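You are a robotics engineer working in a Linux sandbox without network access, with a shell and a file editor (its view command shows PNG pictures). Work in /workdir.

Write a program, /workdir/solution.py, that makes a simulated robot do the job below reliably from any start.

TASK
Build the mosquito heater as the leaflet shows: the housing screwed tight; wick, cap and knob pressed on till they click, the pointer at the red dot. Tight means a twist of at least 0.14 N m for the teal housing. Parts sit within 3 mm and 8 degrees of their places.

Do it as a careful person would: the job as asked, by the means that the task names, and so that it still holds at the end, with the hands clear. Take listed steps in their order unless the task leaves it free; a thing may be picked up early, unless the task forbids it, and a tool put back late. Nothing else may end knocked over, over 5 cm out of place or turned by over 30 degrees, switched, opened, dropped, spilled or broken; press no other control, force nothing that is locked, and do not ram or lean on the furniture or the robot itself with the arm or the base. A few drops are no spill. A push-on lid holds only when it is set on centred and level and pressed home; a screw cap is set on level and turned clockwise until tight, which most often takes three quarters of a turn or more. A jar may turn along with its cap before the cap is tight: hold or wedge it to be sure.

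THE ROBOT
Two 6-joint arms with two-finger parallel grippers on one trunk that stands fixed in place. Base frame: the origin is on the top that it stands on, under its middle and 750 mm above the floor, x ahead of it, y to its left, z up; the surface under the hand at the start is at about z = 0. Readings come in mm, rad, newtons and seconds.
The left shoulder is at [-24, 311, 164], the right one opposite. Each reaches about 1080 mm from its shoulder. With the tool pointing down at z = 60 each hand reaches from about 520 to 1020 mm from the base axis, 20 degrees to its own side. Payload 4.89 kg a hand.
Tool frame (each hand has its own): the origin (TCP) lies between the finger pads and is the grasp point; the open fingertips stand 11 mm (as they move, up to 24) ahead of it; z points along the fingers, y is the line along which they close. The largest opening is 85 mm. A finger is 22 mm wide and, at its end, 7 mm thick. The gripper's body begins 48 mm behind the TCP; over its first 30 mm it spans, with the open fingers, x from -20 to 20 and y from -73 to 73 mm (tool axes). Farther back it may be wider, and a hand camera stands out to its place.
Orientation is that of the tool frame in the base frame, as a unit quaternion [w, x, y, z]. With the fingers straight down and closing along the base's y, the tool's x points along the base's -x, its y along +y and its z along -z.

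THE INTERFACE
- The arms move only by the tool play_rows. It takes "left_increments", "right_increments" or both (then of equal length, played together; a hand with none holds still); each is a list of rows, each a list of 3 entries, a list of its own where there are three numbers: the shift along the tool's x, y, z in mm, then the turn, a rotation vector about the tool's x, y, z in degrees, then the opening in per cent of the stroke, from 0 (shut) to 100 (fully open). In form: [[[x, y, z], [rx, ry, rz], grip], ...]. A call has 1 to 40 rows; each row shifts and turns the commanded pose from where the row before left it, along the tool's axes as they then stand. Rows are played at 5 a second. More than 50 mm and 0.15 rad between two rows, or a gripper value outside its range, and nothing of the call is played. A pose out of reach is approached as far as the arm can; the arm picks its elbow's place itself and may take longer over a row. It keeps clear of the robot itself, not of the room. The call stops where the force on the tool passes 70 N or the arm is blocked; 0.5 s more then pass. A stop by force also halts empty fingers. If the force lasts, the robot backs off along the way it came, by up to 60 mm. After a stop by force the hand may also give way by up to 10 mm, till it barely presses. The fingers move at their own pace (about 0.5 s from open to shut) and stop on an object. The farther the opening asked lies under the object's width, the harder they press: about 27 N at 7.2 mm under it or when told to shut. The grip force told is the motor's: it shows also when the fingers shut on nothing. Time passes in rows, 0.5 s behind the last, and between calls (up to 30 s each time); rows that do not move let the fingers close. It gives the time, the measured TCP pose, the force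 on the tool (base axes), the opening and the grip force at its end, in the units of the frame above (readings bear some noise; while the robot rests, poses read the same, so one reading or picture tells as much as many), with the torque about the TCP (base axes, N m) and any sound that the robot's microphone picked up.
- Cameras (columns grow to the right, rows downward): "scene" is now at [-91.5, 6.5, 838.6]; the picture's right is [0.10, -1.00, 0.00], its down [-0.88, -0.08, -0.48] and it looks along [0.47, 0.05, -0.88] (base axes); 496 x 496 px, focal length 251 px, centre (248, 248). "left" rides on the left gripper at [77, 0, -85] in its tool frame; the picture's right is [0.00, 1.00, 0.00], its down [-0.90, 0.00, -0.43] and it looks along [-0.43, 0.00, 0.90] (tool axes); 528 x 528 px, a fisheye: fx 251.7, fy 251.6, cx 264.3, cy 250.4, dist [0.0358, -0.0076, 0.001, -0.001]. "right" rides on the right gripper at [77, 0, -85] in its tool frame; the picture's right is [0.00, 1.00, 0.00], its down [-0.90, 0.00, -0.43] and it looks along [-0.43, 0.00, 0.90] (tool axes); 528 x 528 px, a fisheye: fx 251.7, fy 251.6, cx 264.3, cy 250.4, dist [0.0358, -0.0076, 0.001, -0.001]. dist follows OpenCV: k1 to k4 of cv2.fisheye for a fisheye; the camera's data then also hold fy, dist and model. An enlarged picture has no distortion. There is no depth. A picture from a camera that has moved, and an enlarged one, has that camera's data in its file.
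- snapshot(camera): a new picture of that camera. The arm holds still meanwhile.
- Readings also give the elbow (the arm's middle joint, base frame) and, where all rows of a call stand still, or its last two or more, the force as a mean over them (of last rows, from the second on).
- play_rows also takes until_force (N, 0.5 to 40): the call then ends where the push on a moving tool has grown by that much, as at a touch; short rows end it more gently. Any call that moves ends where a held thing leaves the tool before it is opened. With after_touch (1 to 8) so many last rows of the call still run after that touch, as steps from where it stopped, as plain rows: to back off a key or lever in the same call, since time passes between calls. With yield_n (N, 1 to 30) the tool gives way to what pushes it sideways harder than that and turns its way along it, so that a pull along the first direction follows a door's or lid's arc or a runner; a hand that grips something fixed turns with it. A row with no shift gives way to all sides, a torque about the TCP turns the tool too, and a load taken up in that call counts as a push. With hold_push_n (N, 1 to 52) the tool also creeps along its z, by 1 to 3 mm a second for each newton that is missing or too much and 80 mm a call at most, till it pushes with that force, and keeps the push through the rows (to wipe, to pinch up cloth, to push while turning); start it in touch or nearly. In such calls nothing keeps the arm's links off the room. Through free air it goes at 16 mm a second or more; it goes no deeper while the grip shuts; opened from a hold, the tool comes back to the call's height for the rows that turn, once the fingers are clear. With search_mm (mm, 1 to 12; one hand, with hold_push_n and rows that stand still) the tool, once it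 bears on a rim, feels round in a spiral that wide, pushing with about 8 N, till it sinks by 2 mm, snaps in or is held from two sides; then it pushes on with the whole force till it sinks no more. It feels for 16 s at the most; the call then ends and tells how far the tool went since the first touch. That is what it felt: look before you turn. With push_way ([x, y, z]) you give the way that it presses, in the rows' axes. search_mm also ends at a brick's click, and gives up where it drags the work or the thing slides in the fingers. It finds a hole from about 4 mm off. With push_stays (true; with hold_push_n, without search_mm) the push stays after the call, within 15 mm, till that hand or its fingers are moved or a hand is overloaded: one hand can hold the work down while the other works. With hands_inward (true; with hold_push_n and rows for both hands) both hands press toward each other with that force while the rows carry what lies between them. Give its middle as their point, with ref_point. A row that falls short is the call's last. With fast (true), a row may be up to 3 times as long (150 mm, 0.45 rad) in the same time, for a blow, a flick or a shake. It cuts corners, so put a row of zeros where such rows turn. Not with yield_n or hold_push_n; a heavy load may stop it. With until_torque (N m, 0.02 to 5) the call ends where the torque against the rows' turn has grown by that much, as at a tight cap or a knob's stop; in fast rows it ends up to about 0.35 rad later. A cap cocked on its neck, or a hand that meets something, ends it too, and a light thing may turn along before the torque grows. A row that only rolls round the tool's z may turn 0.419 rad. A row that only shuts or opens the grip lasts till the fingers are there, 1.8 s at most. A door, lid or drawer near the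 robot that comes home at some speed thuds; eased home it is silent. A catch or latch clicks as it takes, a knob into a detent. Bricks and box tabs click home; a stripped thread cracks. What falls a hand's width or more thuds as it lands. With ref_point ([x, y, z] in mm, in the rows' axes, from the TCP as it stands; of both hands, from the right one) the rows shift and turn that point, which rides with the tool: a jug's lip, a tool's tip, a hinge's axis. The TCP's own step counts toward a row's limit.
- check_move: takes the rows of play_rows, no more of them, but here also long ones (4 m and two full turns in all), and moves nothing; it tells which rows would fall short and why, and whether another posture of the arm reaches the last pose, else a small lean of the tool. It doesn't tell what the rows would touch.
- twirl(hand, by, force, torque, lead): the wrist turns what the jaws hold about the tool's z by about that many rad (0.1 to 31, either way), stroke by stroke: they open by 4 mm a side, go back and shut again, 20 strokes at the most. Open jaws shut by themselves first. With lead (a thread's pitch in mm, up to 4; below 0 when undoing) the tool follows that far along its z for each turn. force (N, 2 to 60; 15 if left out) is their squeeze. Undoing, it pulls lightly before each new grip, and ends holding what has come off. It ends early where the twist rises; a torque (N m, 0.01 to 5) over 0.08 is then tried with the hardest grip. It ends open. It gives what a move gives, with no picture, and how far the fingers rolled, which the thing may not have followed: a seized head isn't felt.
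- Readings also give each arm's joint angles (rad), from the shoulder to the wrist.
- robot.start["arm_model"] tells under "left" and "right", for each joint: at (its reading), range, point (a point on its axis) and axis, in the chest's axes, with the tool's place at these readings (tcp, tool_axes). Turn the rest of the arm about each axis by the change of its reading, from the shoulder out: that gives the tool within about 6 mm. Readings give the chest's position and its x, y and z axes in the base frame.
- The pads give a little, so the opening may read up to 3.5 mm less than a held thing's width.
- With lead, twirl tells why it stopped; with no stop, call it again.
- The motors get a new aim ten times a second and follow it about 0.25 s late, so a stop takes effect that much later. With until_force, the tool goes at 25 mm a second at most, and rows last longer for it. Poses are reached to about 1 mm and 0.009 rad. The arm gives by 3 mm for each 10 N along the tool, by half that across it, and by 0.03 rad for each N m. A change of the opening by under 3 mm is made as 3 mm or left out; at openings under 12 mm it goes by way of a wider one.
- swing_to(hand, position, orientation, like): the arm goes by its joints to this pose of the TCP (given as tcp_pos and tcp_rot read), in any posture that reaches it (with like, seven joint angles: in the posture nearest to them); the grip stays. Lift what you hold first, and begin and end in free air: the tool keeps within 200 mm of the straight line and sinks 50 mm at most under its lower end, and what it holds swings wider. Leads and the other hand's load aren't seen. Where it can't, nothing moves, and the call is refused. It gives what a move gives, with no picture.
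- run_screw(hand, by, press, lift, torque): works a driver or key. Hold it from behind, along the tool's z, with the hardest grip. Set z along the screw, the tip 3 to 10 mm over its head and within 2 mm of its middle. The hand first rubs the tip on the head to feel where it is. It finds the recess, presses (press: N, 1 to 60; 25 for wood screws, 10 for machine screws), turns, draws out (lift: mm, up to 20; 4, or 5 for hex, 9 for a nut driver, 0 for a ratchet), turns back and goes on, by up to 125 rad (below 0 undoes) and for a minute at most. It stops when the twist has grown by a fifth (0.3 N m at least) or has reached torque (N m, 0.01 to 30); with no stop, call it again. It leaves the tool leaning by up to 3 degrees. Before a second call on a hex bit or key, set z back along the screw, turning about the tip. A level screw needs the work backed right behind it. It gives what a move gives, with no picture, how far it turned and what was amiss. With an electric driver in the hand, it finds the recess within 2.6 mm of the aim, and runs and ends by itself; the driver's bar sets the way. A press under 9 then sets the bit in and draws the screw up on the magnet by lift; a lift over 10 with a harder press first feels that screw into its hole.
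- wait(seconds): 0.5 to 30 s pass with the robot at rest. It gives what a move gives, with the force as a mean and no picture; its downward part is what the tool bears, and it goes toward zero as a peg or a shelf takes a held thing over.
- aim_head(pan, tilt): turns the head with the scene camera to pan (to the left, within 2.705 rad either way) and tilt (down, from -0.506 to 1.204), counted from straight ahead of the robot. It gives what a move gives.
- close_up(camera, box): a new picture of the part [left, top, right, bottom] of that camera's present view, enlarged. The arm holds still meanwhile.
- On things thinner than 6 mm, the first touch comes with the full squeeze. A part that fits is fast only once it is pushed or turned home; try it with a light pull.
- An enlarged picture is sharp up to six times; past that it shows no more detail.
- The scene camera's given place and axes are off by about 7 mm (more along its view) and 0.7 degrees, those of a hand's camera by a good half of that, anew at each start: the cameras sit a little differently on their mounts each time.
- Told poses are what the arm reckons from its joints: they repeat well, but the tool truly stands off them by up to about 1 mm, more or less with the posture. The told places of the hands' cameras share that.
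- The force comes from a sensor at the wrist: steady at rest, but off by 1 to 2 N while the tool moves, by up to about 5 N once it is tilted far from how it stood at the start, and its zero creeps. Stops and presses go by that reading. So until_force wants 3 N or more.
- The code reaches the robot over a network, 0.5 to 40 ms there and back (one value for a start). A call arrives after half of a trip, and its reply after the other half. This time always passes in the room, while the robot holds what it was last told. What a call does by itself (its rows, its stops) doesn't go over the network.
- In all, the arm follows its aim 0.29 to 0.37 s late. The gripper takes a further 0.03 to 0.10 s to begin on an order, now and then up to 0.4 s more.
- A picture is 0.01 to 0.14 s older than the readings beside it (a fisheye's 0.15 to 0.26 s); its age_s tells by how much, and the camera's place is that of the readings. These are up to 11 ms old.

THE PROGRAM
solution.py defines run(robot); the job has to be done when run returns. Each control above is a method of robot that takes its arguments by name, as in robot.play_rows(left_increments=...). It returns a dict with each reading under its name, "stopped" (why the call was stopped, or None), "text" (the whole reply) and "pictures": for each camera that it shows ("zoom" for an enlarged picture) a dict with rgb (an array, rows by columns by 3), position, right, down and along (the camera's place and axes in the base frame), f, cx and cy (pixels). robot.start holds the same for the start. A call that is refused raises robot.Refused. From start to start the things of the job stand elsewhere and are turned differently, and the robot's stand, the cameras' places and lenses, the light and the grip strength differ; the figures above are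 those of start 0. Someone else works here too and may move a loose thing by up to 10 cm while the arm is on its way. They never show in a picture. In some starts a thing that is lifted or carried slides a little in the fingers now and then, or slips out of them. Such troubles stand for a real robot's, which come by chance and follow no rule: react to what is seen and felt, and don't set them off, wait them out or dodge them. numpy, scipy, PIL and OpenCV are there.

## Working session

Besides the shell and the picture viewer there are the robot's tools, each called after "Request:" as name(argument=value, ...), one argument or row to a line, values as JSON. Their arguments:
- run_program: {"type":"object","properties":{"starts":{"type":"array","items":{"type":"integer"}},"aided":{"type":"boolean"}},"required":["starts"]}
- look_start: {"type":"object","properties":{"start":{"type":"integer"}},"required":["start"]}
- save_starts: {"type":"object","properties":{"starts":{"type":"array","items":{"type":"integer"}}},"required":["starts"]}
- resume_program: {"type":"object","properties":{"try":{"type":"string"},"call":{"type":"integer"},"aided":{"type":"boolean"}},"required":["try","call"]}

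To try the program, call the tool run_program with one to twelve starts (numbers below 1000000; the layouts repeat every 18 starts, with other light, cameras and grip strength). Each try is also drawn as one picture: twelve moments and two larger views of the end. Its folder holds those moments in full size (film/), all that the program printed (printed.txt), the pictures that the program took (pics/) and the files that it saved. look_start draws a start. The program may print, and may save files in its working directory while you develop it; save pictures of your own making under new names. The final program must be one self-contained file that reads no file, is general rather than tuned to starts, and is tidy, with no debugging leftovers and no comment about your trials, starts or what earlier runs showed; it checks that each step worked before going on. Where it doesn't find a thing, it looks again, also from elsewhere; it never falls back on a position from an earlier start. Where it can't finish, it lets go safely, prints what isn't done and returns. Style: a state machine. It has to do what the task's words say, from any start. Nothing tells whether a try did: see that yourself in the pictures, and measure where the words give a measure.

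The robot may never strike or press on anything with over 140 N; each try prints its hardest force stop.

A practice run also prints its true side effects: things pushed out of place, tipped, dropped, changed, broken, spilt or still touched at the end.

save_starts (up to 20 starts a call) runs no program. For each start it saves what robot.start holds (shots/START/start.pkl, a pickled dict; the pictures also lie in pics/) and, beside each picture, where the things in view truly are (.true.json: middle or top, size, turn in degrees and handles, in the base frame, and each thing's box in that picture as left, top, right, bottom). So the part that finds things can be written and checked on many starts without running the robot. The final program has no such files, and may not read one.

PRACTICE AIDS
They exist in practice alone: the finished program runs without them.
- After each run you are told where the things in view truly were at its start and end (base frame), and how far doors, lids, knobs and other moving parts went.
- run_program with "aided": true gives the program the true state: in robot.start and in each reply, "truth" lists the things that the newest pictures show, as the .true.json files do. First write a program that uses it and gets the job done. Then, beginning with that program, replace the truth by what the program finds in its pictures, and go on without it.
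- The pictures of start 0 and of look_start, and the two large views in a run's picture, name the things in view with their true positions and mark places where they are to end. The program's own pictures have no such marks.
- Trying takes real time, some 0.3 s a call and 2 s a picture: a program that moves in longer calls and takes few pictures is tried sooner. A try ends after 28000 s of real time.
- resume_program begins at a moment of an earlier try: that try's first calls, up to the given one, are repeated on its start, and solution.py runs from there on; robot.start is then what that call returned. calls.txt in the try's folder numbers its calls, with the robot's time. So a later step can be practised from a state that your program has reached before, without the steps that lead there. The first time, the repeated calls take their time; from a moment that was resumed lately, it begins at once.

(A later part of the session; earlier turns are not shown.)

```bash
        """Make the cheapest stance in reach the target, and travel to a height over it."""
        for _ in range(14):
            best = costs.argmin()
            if np.isinf(costs[best]):
                break
            route = self.route_to(stances[best] + height * UP, then=[stances[best]])
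            if route:
                self.travel(*route)
                self.target = stances[best]
                return True
            costs[(np.abs(stances - stances[best]) < (45, 45, 45, 40, 5)).all(1)] += 100
            costs[best] = np.inf
        return False

    def creep(self, goal):
        """Move slowly, and stop at anything that is in the way."""
        for _ in range(2):
            if not self.arm.move(goal, step=5, until_force=BUMP):
                return
            self.check_grip()
        raise Setback("something is in the hand's way")

    def check_grip(self):
        if self.held is not None and abs(self.arm.width - self.part.width) > 4:
            self.scene.loose[self.part], self.held = self.arm.frame @ self.held, None
            self.scene.loose[self.part][2, 3] = 0
            raise Setback("it is no longer between the fingers")

    def let_go(self):
        """Open the fingers and lift them clear of the part."""
        arm, part = self.arm, self.part
        arm.ease()
        arm.grip(max(arm.opening, part.width + SPARE, arm.width + 6))
        self.held = None
        arm.move(arm.stance + (part.shape.height - part.tips + 15) * UP, step=8)

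    # ---- looking

    def view(self, point, radius):
        """A picture of the table, without the fingers and what they hold."""
        view = self.arm.look(point, radius)
        self.arm.block_fingers(view)
        if self.held is not None:
            view.block(to_world(self.arm.tool_in(view) @ self.held, self.part.shape.skin()))
        return view

    def close_view(self, frame, margin=10):
        return self.view(point_of(frame, self.part.shape.middle), self.part.shape.reach + margin)

    def lookouts(self, near):
        """Visit the lookouts, nearest first, then again with the camera on other sides."""
        for yaw, stances in ((0, LOOKOUTS), (110, LOOKOUTS), (0, FAR_LOOKOUTS), (220, LOOKOUTS)):
            for stance in sorted(stances, key=lambda s: apart(s, near)):
                if self.go(stance + yaw * self.arm.side * YAW):
                    yield stance[:3] * (1, 1, 0)
                elif not yaw and self.go(HIGH_LOOKOUT):
                    yield stance[:3] * (1, 1, 0)

    def spot_foot(self, point, radius):
        """Search one picture for the foot. An uncalibrated camera sees it at a wrong height."""
        view = self.view(point, radius)
        return view, find_foot(view, self.scene.heater(), point, [0] if self.arm.calibrated else range(-24, 25, 8))

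    def locate_foot(self):
        for point in self.lookouts(LOOKOUTS[0]):
            fit = self.spot_foot(point, SIGHT)[1]
            if fit.convinces():
                self.scene.foot = shifted(fit.frame, -fit.frame[2, 3] * Z)
                return
        raise Setback("the heater's foot is not to be seen")

    def measure_foot(self):
        """Bring the foot's pose up to date. Returns whether it is still about where it was."""
        scene, shape = self.scene, self.scene.heater()
        view = self.view(point_of(scene.foot, FOOT_MIDDLE + shape.height / 3 * Z), 75)
        fit = best_fit(view, shape, FOOT_FREEDOM.around(scene.foot, (6, 6, 0, 6), 1.5), FOOT_FREEDOM, 1.5)
        if not fit.convinces(0.33, 0.7) or abs(fit.frame[2, 3]) > 3:
            self.locate_foot()
            return False
        scene.foot = fit.frame
        return True

    def measure_held(self):
        """See how the part lies between the pads, where it may slide and swivel."""
        self.check_grip()
        part, shape = self.part, self.part.shape
        view = self.arm.look(point_of(self.arm.frame @ self.held, shape.middle), shape.reach + 12)
        tool = self.arm.tool_in(view)
        guess = tool @ self.held
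        freedom = Freedom(tuple(tool[:3, :3].T), (tool[:3, 1],), to_local(self.held, pad_middle(part.width)),
                          shape.reach)
        fit = polish(view, shape, guess, freedom)
        for spans, step in (((5, 0, 7, 0.25 * shape.reach), 1.2), ((14, 0, 20, 0.7 * shape.reach), 2)):
            slid = best_fit(view, shape, freedom.around(guess, spans, step), freedom, step)
            if slid.score > fit.score + 0.02:
                fit = slid
            if fit.convinces(0.45, 0.85):
                break
        if part is KNOB and abs(righting_pitch(self.held)) < 30:
            fit = with_pointer(view, fit, freedom)
        if not is_part(part, fit):
            raise Setback("it can't be made out between the fingers")
        self.held = np.linalg.inv(tool) @ fit.frame

    def candidates(self, view, point, part, way):
        """Poses around a point in which a part could rest and the picture shows its colour."""
        scene, step = self.scene, 3.5 if way == LYING else 2
        places = scene.open_places(point, SIGHT, step)
        if part is WICK and way == STANDING:
            places = places + (HOLDER_FLOOR - TRAY_FLOOR) * Z
        if way == LYING:
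            places = places[view.shows(part.shape.colour, places + part.shape.radius * Z) > 0.5]
        poses = resting(part.shape, places, way)
        if way == STANDING and part is self.part:
            poses = np.concatenate([poses, [scene.seat(part, z) for z in np.arange(part.seat, part.entry + 2, 2)]])
        return poses[colour_share(view, part.shape, poses) > 0.5] if len(poses) else poses

    def take_stock(self, view, point):
        """Note the tray and the upright parts that a wide picture shows."""
        scene, side = self.scene, np.sign(point[1])
        if side:
            tray = find_tray(view, point)
            if tray.convinces(0.25, 0.6):
                scene.trays[side] = tray.frame
        fits = {part: best_fit(view, part.shape, self.candidates(view, point, part, STANDING), Freedom((X, Y)), 2)
                for part in PARTS if part not in scene.built
                and (part not in scene.loose or apart(scene.loose[part][:3, 3], point) < SIGHT)}
        return [(part, fit) for part, fit in fits.items() if is_part(part, fit)]

    def note_parts(self, sightings):
        """Take over the best sightings; no part is in two places, and no two are in one."""
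        taken = {}
        for part, fit in sorted(sightings, key=lambda sighting: -sighting[1].score):
            if part not in taken and all(apart(fit.frame[:3, 3], place) > part.shape.radius + other.shape.radius - 3
                                         for other, place in taken.items()):
                taken[part] = fit.frame[:3, 3]
                self.scene.note(part, fit.frame)

    def identify(self, guess):
        """Look closely at what may be the part, either way round."""
        part, view = self.part, self.close_view(guess)
        flipped = guess @ pose(2 * part.shape.middle, about(Y, 180))
        return best_of(fit_loose(view, part, frame, (3, 3, 1.5)) for frame in (guess, flipped))

    def search(self, point):
        """The part's pose if it is to be seen around a point."""
        part, view = self.part, self.view(point, SIGHT)
        self.note_parts(self.take_stock(view, point))
        fits = [Fit(pose())]
        for way in (STANDING, LYING, UPSIDE_DOWN):
            poses = self.candidates(view, point, part, way)
            freedom = Freedom((X, Y), (Z,) if way == LYING else (), part.shape.middle, part.shape.reach)
            rough = best_fit(view, part.shape, poses, freedom, 3.5 if way == LYING else 2)
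            if rough.score > 0.15:
                fits.append(self.identify(rough.frame))
            if fits[-1].convinces(*((0.33, 0.7) if part is WICK else (0.48, 0.85))):
                break
        return best_of(fits).frame if is_part(part, best_of(fits)) else None

    # ---- the states

    def change_arm(self):
        """Park the working arm behind its shoulder and bring the other over the work."""
        old, new = self.arm, self.idle_arm
        way_out = np.array([(110, 170, 480, 30, 0), (-40, 260, 600, 30, 0), (-90, 340, 620, 30, 0)])
        rise = [arm.stance + max(340 - arm.stance[2], 0) * UP for arm in (old, new)]
        self.travel(rise[0], *way_out * (1, old.side, 1, old.side, 1))
        self.arm, self.idle_arm = new, old
        way_in = way_out[1::-1] if new.stance[2] > 550 else np.array([(380, 250, 360, 110, 0)])
        self.travel(rise[1], *way_in * (1, new.side, 1, new.side, 1), HIGH_LOOKOUT)
        return State.FIND if new.calibrated else State.CALIBRATE

    def calibrate(self):
        """Look at the foot from four sides."""
        arm, scene = self.arm, self.scene
        self.locate_foot()
        middle = point_of(scene.foot, FOOT_MIDDLE + scene.heater().height / 3 * Z)
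        sights = []
        for aside, yaw in ((-55, 0), (55, 0), (0, 90), (0, 180), (30, 135), (-30, 45)):
            stance = np.array([np.clip(middle[0], 115, 160), middle[1] + aside, 165, yaw * arm.side, 0])
            if len(sights) < 4 and self.go(stance):
                view, fit = self.spot_foot(middle, 90)
                if fit.convinces(0.33, 0.7):
                    sights.append((arm.frame, view, fit))
        foot = arm.calibrate(sights) if len(sights) == 4 else None
        if foot is None:
            raise Setback("the views of the foot don't agree")
        scene.foot = foot
        return State.FIND if scene.trays else State.SURVEY

    def survey(self):
        """Get a first idea of the leaflet, the trays and the parts from high up."""
        if not self.go(HIGH_LOOKOUT):
            raise Setback("the lookout is out of reach")
        ahead = HIGH_LOOKOUT[:3] * (1, 1, 0) + 80 * X
        leaflet = find_leaflet(self.view(ahead, 1.6 * SIGHT), ahead)
        if leaflet.convinces():
            self.scene.leaflet = leaflet.frame
        points = LOOKOUTS[1:, :3] * (1, 1, 0)
        self.note_parts([seen for point in points for seen in self.take_stock(self.view(point, SIGHT), point)])
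        return State.FIND

    def find(self):
        scene, part = self.scene, self.part
        near = scene.loose.pop(part, scene.foot)[:3, 3]
        if near[1] * self.arm.side > 130:
            scene.loose[part] = pose(near)
            return State.CHANGE_ARM
        self.arm.grip(STROKE)
        for point in self.lookouts(near):
            frame = self.search(point)
            if frame is not None:
                middle = point_of(frame, part.shape.middle)
                scene.loose = {other: place for other, place in scene.loose.items()
                               if apart(place[:3, 3], middle) > other.shape.radius}
                scene.note(part, frame)
                return State.APPROACH
        raise Setback("it is not to be seen")

    def approach(self):
        """Hover over the part and measure it from near by."""
        part, frame = self.part, self.scene.loose[self.part]
        self.arm.grip(part.width + SPARE)
        if not self.hover(*self.planner.grasps(frame), height=part.shape.height - part.tips + 15):
            self.setbacks += 1
            return State.CHANGE_ARM if self.setbacks <= MAX_SETBACKS else State.GIVE_UP
        fit = fit_loose(self.close_view(frame), part, frame, (6, 6, 1.5))
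        turn = Rotation.from_matrix(fit.frame[:3, :3] @ frame[:3, :3].T)
        shift = point_of(fit.frame, part.shape.middle) - point_of(frame, part.shape.middle)
        if not is_part(part, fit) or np.linalg.norm(shift) > 5 or np.degrees(turn.magnitude()) > 12:
            raise Setback("it is not where it was seen")
        self.scene.note(part, fit.frame)
        self.target = self.target + (*shift, 0, 0)
        return State.GRASP

    def grasp(self):
        arm, part, scene = self.arm, self.part, self.scene
        self.creep(self.target + (arm.stance - self.target)[2] * UP)
        self.creep(self.target)
        arm.grip(0)
        frame = scene.loose.pop(part)
        self.held = np.linalg.inv(arm.frame) @ frame
        self.held[1, 3] = 0
        self.check_grip()
        arm.clicked = False
        if scene.sits(part, frame, part.rest + 1.5):
            return self.fasten()
        arm.move(self.target + self.planner.lift(frame) * UP, step=6)
        return State.CARRY

    def carry(self):
        """Take the part over its place, higher than all of the heater."""
        self.measure_held()
        height = max(self.part.entry, self.scene.heater().height) - self.part.rest + 28
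        for _ in range(3):
            if not self.hover(*self.planner.placings(self.held), height=height):
                return State.SET_DOWN
            if self.measure_foot():
                return State.INSERT
        raise Setback("the foot can't be made out from over it")

    def set_down(self):
        """Leave the part on a tray, to take it anew with a better grasp."""
        self.setbacks += 1
        self.put_away()
        return State.RECOVER

    def put_away(self):
        arm = self.arm
        if not self.hover(*self.planner.set_downs(self.held), height=25):
            raise Setback("there is no room to set it down")
        self.measure_held()
        arm.move(self.target - 6 * UP, step=2, until_force=TOUCH)
        self.scene.loose[self.part] = arm.frame @ self.held
        self.let_go()

    def insert(self):
        """Line the part up and lower it till it rests; feel for the way in if it meets a rim."""
        arm, part = self.arm, self.part

        def over(height):
            return self.planner.over_seat(self.held, self.target[3], height)

        def rests():
            self.check_grip()
            return (arm.frame @ self.held)[2, 3] < part.rest + min(2.5, 0.6 * (part.entry - part.rest))

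        self.measure_held()
        self.creep(over(part.entry + 22 if part is KNOB else self.scene.heater().height + 8))
        if not self.measure_foot():
            raise Setback("the foot is not where it was seen")
        self.measure_held()
        self.creep(over((arm.frame @ self.held)[2, 3] - 2))
        self.creep(over(part.entry + 3))
        arm.move(over(part.seat - 3), step=1.4, until_force=TOUCH)
        if not rests():
            self.measure_held()
        if not rests():
            arm.press(8, search_mm=3)
            arm.ease()
            self.measure_held()
        if not rests():
            raise Setback("it doesn't go in")
        return self.fasten()

    def fasten(self):
        """From here on the part is on the heater and must not be lifted."""
        self.scene.loose[self.part], self.held = self.arm.frame @ self.held, None
        return State[self.part.fastening.upper() or "INSPECT"]

    def press(self):
        for force in PRESS_FORCES:
            if not self.arm.clicked:
                self.arm.press(force)
        return State.INSPECT

    def screw(self):
        """Turn the housing clockwise, stroke by stroke, till it is tight."""
        arm = self.arm
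        for _ in range(20):
            start, sweep = self.regrip_housing()
            idle_twist = arm.twist
            arm.grip(0)
            arm.press(SCREW_PUSH)
            firm = 0
            while (room := arm.stance[3] - (start - sweep)) > 5:
                if arm.twist - idle_twist < SNUG / 2 and not arm.move(
                        arm.stance - room * YAW, turn=6, hold_push_n=SCREW_PUSH, until_torque=SNUG):
                    break
                arm.press(TIGHTEN_PUSH)
                arm.move(arm.stance - 5 * YAW, hold_push_n=TIGHTEN_PUSH)
                firm = firm + 1 if arm.twist - idle_twist > TIGHT else 0
                if arm.twist - idle_twist > END_STOP or firm == 4:
                    return State.INSPECT
        raise Setback("it doesn't get tight")

    def regrip_housing(self):
        """Bring the open fingers round the housing to the start of the longest free stroke."""
        arm, scene = self.arm, self.scene
        arm.ease()
        arm.grip(HOUSING.width + SPARE)
        guess = pose(scene.loose[HOUSING][:3, 3])
        fit = fit_loose(self.close_view(guess), HOUSING, guess, (4.5, 4.5, 3))
        if not is_part(HOUSING, fit) or lean(fit.frame) > 4:
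            raise Setback("it doesn't sit level on its thread")
        scene.loose[HOUSING] = fit.frame
        scene.foot = shifted(scene.foot, (fit.frame - scene.foot)[:3, 3] * (1, 1, 0))
        pad = fit.frame[:3, 3] + (HOUSING.tips + PAD_HALF) * Z
        stances = stances_for(pad_middle(HOUSING.width), pad, np.arange(360, -360, -10), 0)
        gap = gaps(self.planner.obstacles, *arm.balls(stances, self.planner.hand))
        free = arm.might_reach(stances) & (gap.min(1) > 4)
        strokes = [(first, count) for count in (19, 13, 10, 7, 5) for first in range(len(stances) - count)
                   if free[first:first + count].all()]
        strokes.sort(key=lambda s: (-s[1], crowding(gap[s[0]:s[0] + s[1]]).max() + abs(stances[s[0], 3]) / 10))
        for first, count in strokes[::2][:12]:
            start, end = stances[first], stances[first + count - 1]
            swing = between([arm.stance, start], 10)
            if gaps(self.planner.obstacles, *arm.balls(swing, self.planner.hand)).min() > 2 \
                    and abs(arm.stance[4]) < 20 and arm.reaches([start, end]):
                self.travel(np.r_[start[:3], arm.stance[3], 0], start)
            elif route := self.route_to(start + 45 * UP, then=[start, end]):
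                self.travel(*route)
                self.creep(start)
            else:
                continue
            return start[3], start[3] - end[3]
        raise Setback("there is no room to turn it")

    def inspect(self):
        """Let go, and see that the part is home."""
        part, scene = self.part, self.scene
        self.let_go()
        seat = scene.seat(part, part.seat)
        fit = fit_loose(self.close_view(seat), part, seat, (4.5, 4.5, 3))
        slack = 0.7 if part.fastening == "press" and not self.arm.clicked else 2.2
        if not (is_part(part, fit) and scene.sits(part, fit.frame, part.seat + slack)):
            raise Setback("it is not home")
        if part is KNOB and abs(wrapped(heading(fit.frame[:3, 0]) - heading(seat[:3, 0]))) > 7:
            raise Setback("its pointer is off the red dot")
        del scene.loose[part]
        scene.built.append(part)
        self.setbacks = 0
        return State.WITHDRAW if part is KNOB else State.FIND

    def recover(self):
        """Back off, and go on from what the hand holds."""
        if self.setbacks > MAX_SETBACKS:
            return State.GIVE_UP
        self.check_grip()
        if self.held is not None:
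            return State.SET_DOWN if self.setbacks % 3 == 0 else State.CARRY
        if self.arm.stance[2] < LOOKOUTS[0, 2]:
            self.let_go()
        if not self.arm.calibrated:
            return State.CALIBRATE
        return State.FIND if self.scene.trays else State.SURVEY

    def give_up(self):
        self.check_grip()
        if self.held is not None:
            self.put_away()
        return State.WITHDRAW

    def withdraw(self):
        """Leave the hand empty and clear of everything."""
        arm = self.arm
        if self.held is not None:
            arm.move(arm.stance - arm.stance[2] * UP, step=3, until_force=TOUCH)
        if arm.opening == 0:
            self.let_go()
        self.travel(arm.stance + max(240 - arm.stance[2], 0) * UP)
        return State.END


def run(robot):
    Job(robot).run()
EOF
rm src/d_job.py
cat > src/z_debug.py <<'EOF'


# ---- development logging
import pickle, traceback, time
np.set_printoptions(precision=2, suppress=True, linewidth=170)
class Logged:
    def __init__(s, robot, n=0): s.r, s.start, s.Refused, s.n = robot, robot.start, robot.Refused, n
    def __getattr__(s, name):
        def call(**kw):
            r = getattr(s.r, name)(**kw); s.n += 1
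            if name == 'check_move' and 'fall short' in r['text']: print('  #%d check:' % s.n, len(list(kw.values())[0]), r['text'].replace('\n', ' ')[:150])
            if 'clock' in r:
                h = kw.get('hand') or ('left' if 'left_increments' in kw else 'right')
                opts = {k: v for k, v in kw.items() if 'increments' not in k and k != 'push_way'}
                extra = [l for l in r['text'].split('\n') if not l.startswith(('left_', 'right_', 'chest', 'head', 'clock', 'truth', 'left joints', 'right joints'))]
                extra = [e for e in extra if e.strip()]
                if set(opts) - {'until_force'} or extra or r['stopped'] or np.linalg.norm(r[h + '_ft_force']) > 5:
                    print('  #%d %s' % (s.n, h[0]), r[h + '_tcp_pos'], 'F', r[h + '_ft_force'], 'Tz', r[h + '_ft_torque'][2], 'w', r[h + '_grip_width'], r[h + '_finger_force'], *opts.values(), *[e.replace('; the commanded pose now lies on the row\'s line, as far along as the tool got', '').replace('the force on the tool changed by as much as was asked','touch') for e in extra])
            return r
        return call
def ft(f): return '%s lean %.1f hd %.1f/%.1f s %.2f/%.2f' % (f.frame[:3, 3], lean(f.frame), heading(f.frame[:3, 0]), heading(f.frame[:3, 2]), f.score, f.support)
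VIEWS = []
def _wrap(owner, name, after):
    get = owner.get if isinstance(owner, dict) else lambda n: getattr(owner, n)
    f = get(name)
    def g(*a, **k):
        r = f(*a, **k); after(r, *a); return r
    if isinstance(owner, dict): owner[name] = g
    else: setattr(owner, name, g)
G = globals()
_wrap(Arm, 'look', lambda v, a, *_: VIEWS.append(v.told))
_wrap(G, 'fit_loose', lambda f, v, p, *_: print('  v%d loose' % len(VIEWS), p.name, ft(f)))
for _n in ('find_foot', 'find_tray', 'find_leaflet'): _wrap(G, _n, lambda f, *_, n=_n: print('  v%d' % len(VIEWS), n, ft(f)))
_wrap(Arm, 'calibrate', lambda f, a, *_: print('  mount', a.mount[:3, 3], Rotation.from_matrix(a.mount[:3, :3]).as_rotvec(degrees=True), 'cam', a.camera[:3, 3], 'bias', a.bias, None if f is None else f[:3, 3]))
_wrap(Job, 'take_stock', lambda r, *_: print('  stock', *['%s %s %.2f' % (p.name, np.round(f.frame[:2, 3]), f.score) for p, f in r]))
_wrap(Job, 'hover', lambda r, j, s, c, *_: print('  hover', r, j.target, '%.0f' % c.min(), np.isfinite(c).sum()))
LAST = []
_conv = Fit.convinces
def _c(s, *a): LAST[:] = [s]; return _conv(s, *a)
Fit.convinces = _c
_wrap(Job, 'measure_foot', lambda r, j: print('  v%d foot' % len(VIEWS), r, ft(LAST[0])))
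_mh = Job.measure_held
def _m(j):
    old = j.held
    try: _mh(j)
    finally:
        if j.held is not None: print('  v%d held' % len(VIEWS), j.held[:3, 3], 'd', (j.held - old)[:3, 3], 'tilt %.1f s %.2f/%.2f' % (righting_pitch(j.held), LAST[0].score, LAST[0].support), 'at', to_local(j.scene.seat(j.part, 0), (j.arm.frame @ j.held)[:3, 3]))
Job.measure_held = _m
_fa = Job.fasten
def _f(j): print('  rests at', to_local(j.scene.seat(j.part, 0), (j.arm.frame @ j.held)[:3, 3]), (j.arm.frame @ j.held)[2, 3]); return _fa(j)
Job.fasten = _f
STATES = {}
def _state(name):
    f = getattr(Job, name)
    def g(j):
        print('%s %s %s call %d t %.0f cpu %.0f' % (name.upper(), j.part.name, j.arm.name, j.robot.n, j.arm.readings['clock'], time.process_time()), flush=True)
        s = j.scene
        STATES[j.robot.n] = pickle.dumps(dict(state=name.upper(), cur=j.arm.name, job={k: getattr(j, k) for k in ('held', 'target', 'setbacks')},
            scene={k: getattr(s, k) for k in ('leaflet', 'foot', 'trays', 'holders')}, loose={p.name: f for p, f in s.loose.items()}, built=len(s.built),
            arms={a.name: dict({k: getattr(a, k) for k in ('mount', 'camera', 'opening', 'bias', 'calibrated', 'aim', 'aim_known', 'clicked', 'base')}, lens={k: v for k, v in a.lens.items() if k != 'rgb'}) for a in (j.arm, j.idle_arm)}))
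        pickle.dump(STATES, open('states.pkl', 'wb'))
        return f(j)
    setattr(Job, name, g)
for _s in State:
    if _s is not State.END: _state(_s.name.lower())
def restore(robot, blob, n):
    d = pickle.loads(blob); robot = Logged(robot, n + 1); robot.start = dict(robot.r.wait(seconds=0.5))
    robot.start['arm_model'] = {h: {'point': [d['arms'][h]['base']]} for h in d['arms']}
    for h in d['arms']: d['arms'][h]['lens']['rgb'] = np.zeros((528, 528, 3))
    robot.start['pictures'] = {h: d['arms'][h]['lens'] for h in d['arms']}
    j = Job(robot)
    for a in (j.arm, j.idle_arm): a.__dict__.update(d['arms'][a.name])
    if j.arm.name != d['cur']: j.arm, j.idle_arm = j.idle_arm, j.arm
    j.__dict__.update(d['job']); j.scene.__dict__.update(d['scene'])
    j.scene.loose = {p: d['loose'][p.name] for p in PARTS if p.name in d['loose']}; j.scene.built = PARTS[:d['built']]
    return j, State[d['state']]
def go_on(j, state):
    first = [True]; ca = j.change_arm
    def entry():
        if first: first.clear(); return state
        return ca()
    j.change_arm = entry; j.run()
def run(robot):
    if 'BLOB' in G: go_on(*restore(robot, BLOB, CALL))
    else: Job(Logged(robot)).run()
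EOF
cat > mk.sh <<'EOF'
#!/bin/bash
# mk.sh [run-folder call [extra.py]]: development build;  mk.sh final: clean build
if [ "$1" = final ]; then cat src/[a-e]_*.py > solution.py; else
cat src/[a-e]_*.py src/z_debug.py > solution.py
if [ -n "$2" ]; then python3 -c "import pickle;print('CALL=$2');print('BLOB=',repr(pickle.load(open('runs/$1/states.pkl','rb'))[$2]))" >> solution.py; fi
if [ -n "$3" ]; then cat $3 >> solution.py; fi
fi
python3 -c "import solution"
EOF
./mk.sh; wc -l solution.py; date
```

```text
1613 solution.py
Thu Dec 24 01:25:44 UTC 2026
```

Request:
run_program(
  starts=[1],
)

```text
start 1: the program ran to its end; ended at 729 s after 387 calls; force stops 0; side effects: none; picture: runs/015_start1/film.png
truly, at the start (base frame, mm): heater foot middle [130.0, 13.0, 19.0], turned -96.0 degrees; yellow refill middle [30.0, 251.0, 33.0], turned -104.0 degrees; clay heating ring middle [37.0, -157.0, 13.0], turned -93.0 degrees; heat shield middle [33.0, -232.0, 14.0], turned -93.0 degrees; teal housing middle [99.0, 218.0, 42.0], turned -104.0 degrees; vented cap middle [111.0, -171.0, 20.0], turned -93.0 degrees; timer knob middle [108.0, -246.0, 13.0], turned -23.0 degrees; laundry tray middle [560.0, -10.0, 20.0], turned -90.0 degrees; red t-shirt middle [552.0, 140.0, 23.0], its own corners (two of the hem, then the upper outer ends) [[636.0, 108.0, 7.0], [553.0, 95.0, 26.0], [521.0, 188.0, 6.0], [629.0, 24.0, 6.0]], the middle of its top edge [461.0, 146.0, 8.0], 25% lying open; yellow long-sleeved t-shirt middle [565.0, -156.0, 24.0], its own corners (two of the hem, then the upper outer ends) [[627.0, -116.0, 9.0], [631.0, -156.0, 6.0], [601.0, -235.0, 8.0], [488.0, -148.0, 6.0]], the middle of its top edge [589.0, -238.0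, 6.0], 18% lying open; heater leaflet middle [310.0, -10.0, 133.0], turned -90.0 degrees; folded teal t-shirt middle [305.0, -598.0, 31.0], turned -89.0 degrees; folded teal t-shirt middle [314.0, -593.0, 10.0], turned -91.0 degrees; heater parts tray middle [75.0, -199.0, 6.0], turned -93.0 degrees
truly, at the end (base frame, mm): heater foot middle [127.0, 19.0, 19.0], turned -104.0 degrees; clay heating ring middle [134.0, 51.0, 107.0], turned -127.0 degrees; wick middle [134.0, 52.0, 74.0], turned -104.0 degrees; teal housing middle [134.0, 52.0, 62.0], turned -104.0 degrees; vented cap middle [134.0, 52.0, 110.0], turned -122.0 degrees; timer knob middle [117.0, -20.0, 32.0], turned -121.0 degrees; heater leaflet middle [310.0, -10.0, 133.0], turned -90.0 degrees; heater parts tray middle [75.0, -199.0, 6.0], turned -93.0 degrees; refill tray middle [60.0, 207.0, 27.0], turned -104.0 degrees
 knob [115. -21.] 0.66
  v100 loose knob [114.77 -21.02  21.51] lean 0.0 hd 146.3/0.0 s 0.72/0.86
  v100 loose knob [113.88 -20.97  32.78] lean 180.0 hd 180.0/0.0 s 0.63/0.85
APPROACH knob left call 343 t 637 cpu 95
  hover False [117.57 -26.73  57.69 126.35 -19.45] inf 0
CHANGE_ARM knob left call 344 t 639 cpu 95
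FIND knob right call 346 t 650 cpu 95
  stock knob [114. -18.] 0.70
  v102 loose knob [113.89 -18.6   21.7 ] lean 0.0 hd 146.0/0.0 s 0.70/0.92
  v102 loose knob [113.3  -18.5   33.65] lean 180.0 hd 180.0/0.0 s 0.63/0.88
APPROACH knob right call 351 t 654 cpu 96
  hover False [117.57 -26.73  57.69 126.35 -19.45] inf 0
CHANGE_ARM knob right call 352 t 657 cpu 96
FIND knob left call 354 t 667 cpu 96
  stock knob [115. -20.] 0.67
  v104 loose knob [114.98 -20.86  21.61] lean 0.0 hd 146.4/0.0 s 0.71/0.86
  v104 loose knob [115.15 -20.53  36.42] lean 176.4 hd 179.9/27.3 s 0.71/1.00
APPROACH knob left call 359 t 672 cpu 97
  hover False [117.57 -26.73  57.69 126.35 -19.45] inf 0
CHANGE_ARM knob left call 360 t 674 cpu 97
FIND knob right call 362 t 684 cpu 97
  stock knob [115. -18.] 0.70
  v106 loose knob [113.9  -18.74  21.03] lean 0.0 hd 146.0/0.0 s 0.70/0.91
  v106 loose knob [113.31 -18.63  33.  ] lean 180.0 hd 180.0/0.0 s 0.63/0.92
APPROACH knob right call 367 t 689 cpu 98
  hover False [117.57 -26.73  57.69 126.35 -19.45] inf 0
CHANGE_ARM knob right call 368 t 691 cpu 98
FIND knob left call 370 t 701 cpu 98
  stock knob [115. -20.] 0.68
  v108 loose knob [114.77 -20.79  21.49] lean 0.0 hd 146.3/0.0 s 0.70/0.84
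  v108 loose knob [114.93 -20.45  36.24] lean 176.4 hd 179.7/30.5 s 0.70/0.95
  v109 loose knob [117.43 -21.14  39.31] lean 96.7 hd -118.1/62.0 s 0.34/0.62
  v109 loose knob [123.91  -7.5   38.46] lean 78.5 hd 63.6/-116.1 s 0.37/0.64
  v110 loose knob [115.14 -20.58  36.6 ] lean 176.2 hd 180.0/34.1 s 0.71/0.95
  v110 loose knob [114.86 -20.89  21.5 ] lean 0.0 hd 146.3/-180.0 s 0.71/0.86
APPROACH knob left call 377 t 706 cpu 101
  hover False [117.57 -26.73  57.69 126.35 -19.45] inf 0
CHANGE_ARM knob left call 378 t 710 cpu 102
FIND knob right call 380 t 721 cpu 102
  stock knob [114. -18.] 0.69
  v112 loose knob [113.73 -18.75  20.79] lean 0.0 hd 145.9/0.0 s 0.71/0.87
  v112 loose knob [113.17 -18.64  32.85] lean 180.0 hd 180.0/0.0 s 0.63/0.87
APPROACH knob right call 385 t 725 cpu 102
  hover False [117.57 -26.73  57.69 126.35 -19.45] inf 0
GIVE_UP knob right call 386 t 728 cpu 103
WITHDRAW knob right call 386 t 728 cpu 103
Not done: knob.
```

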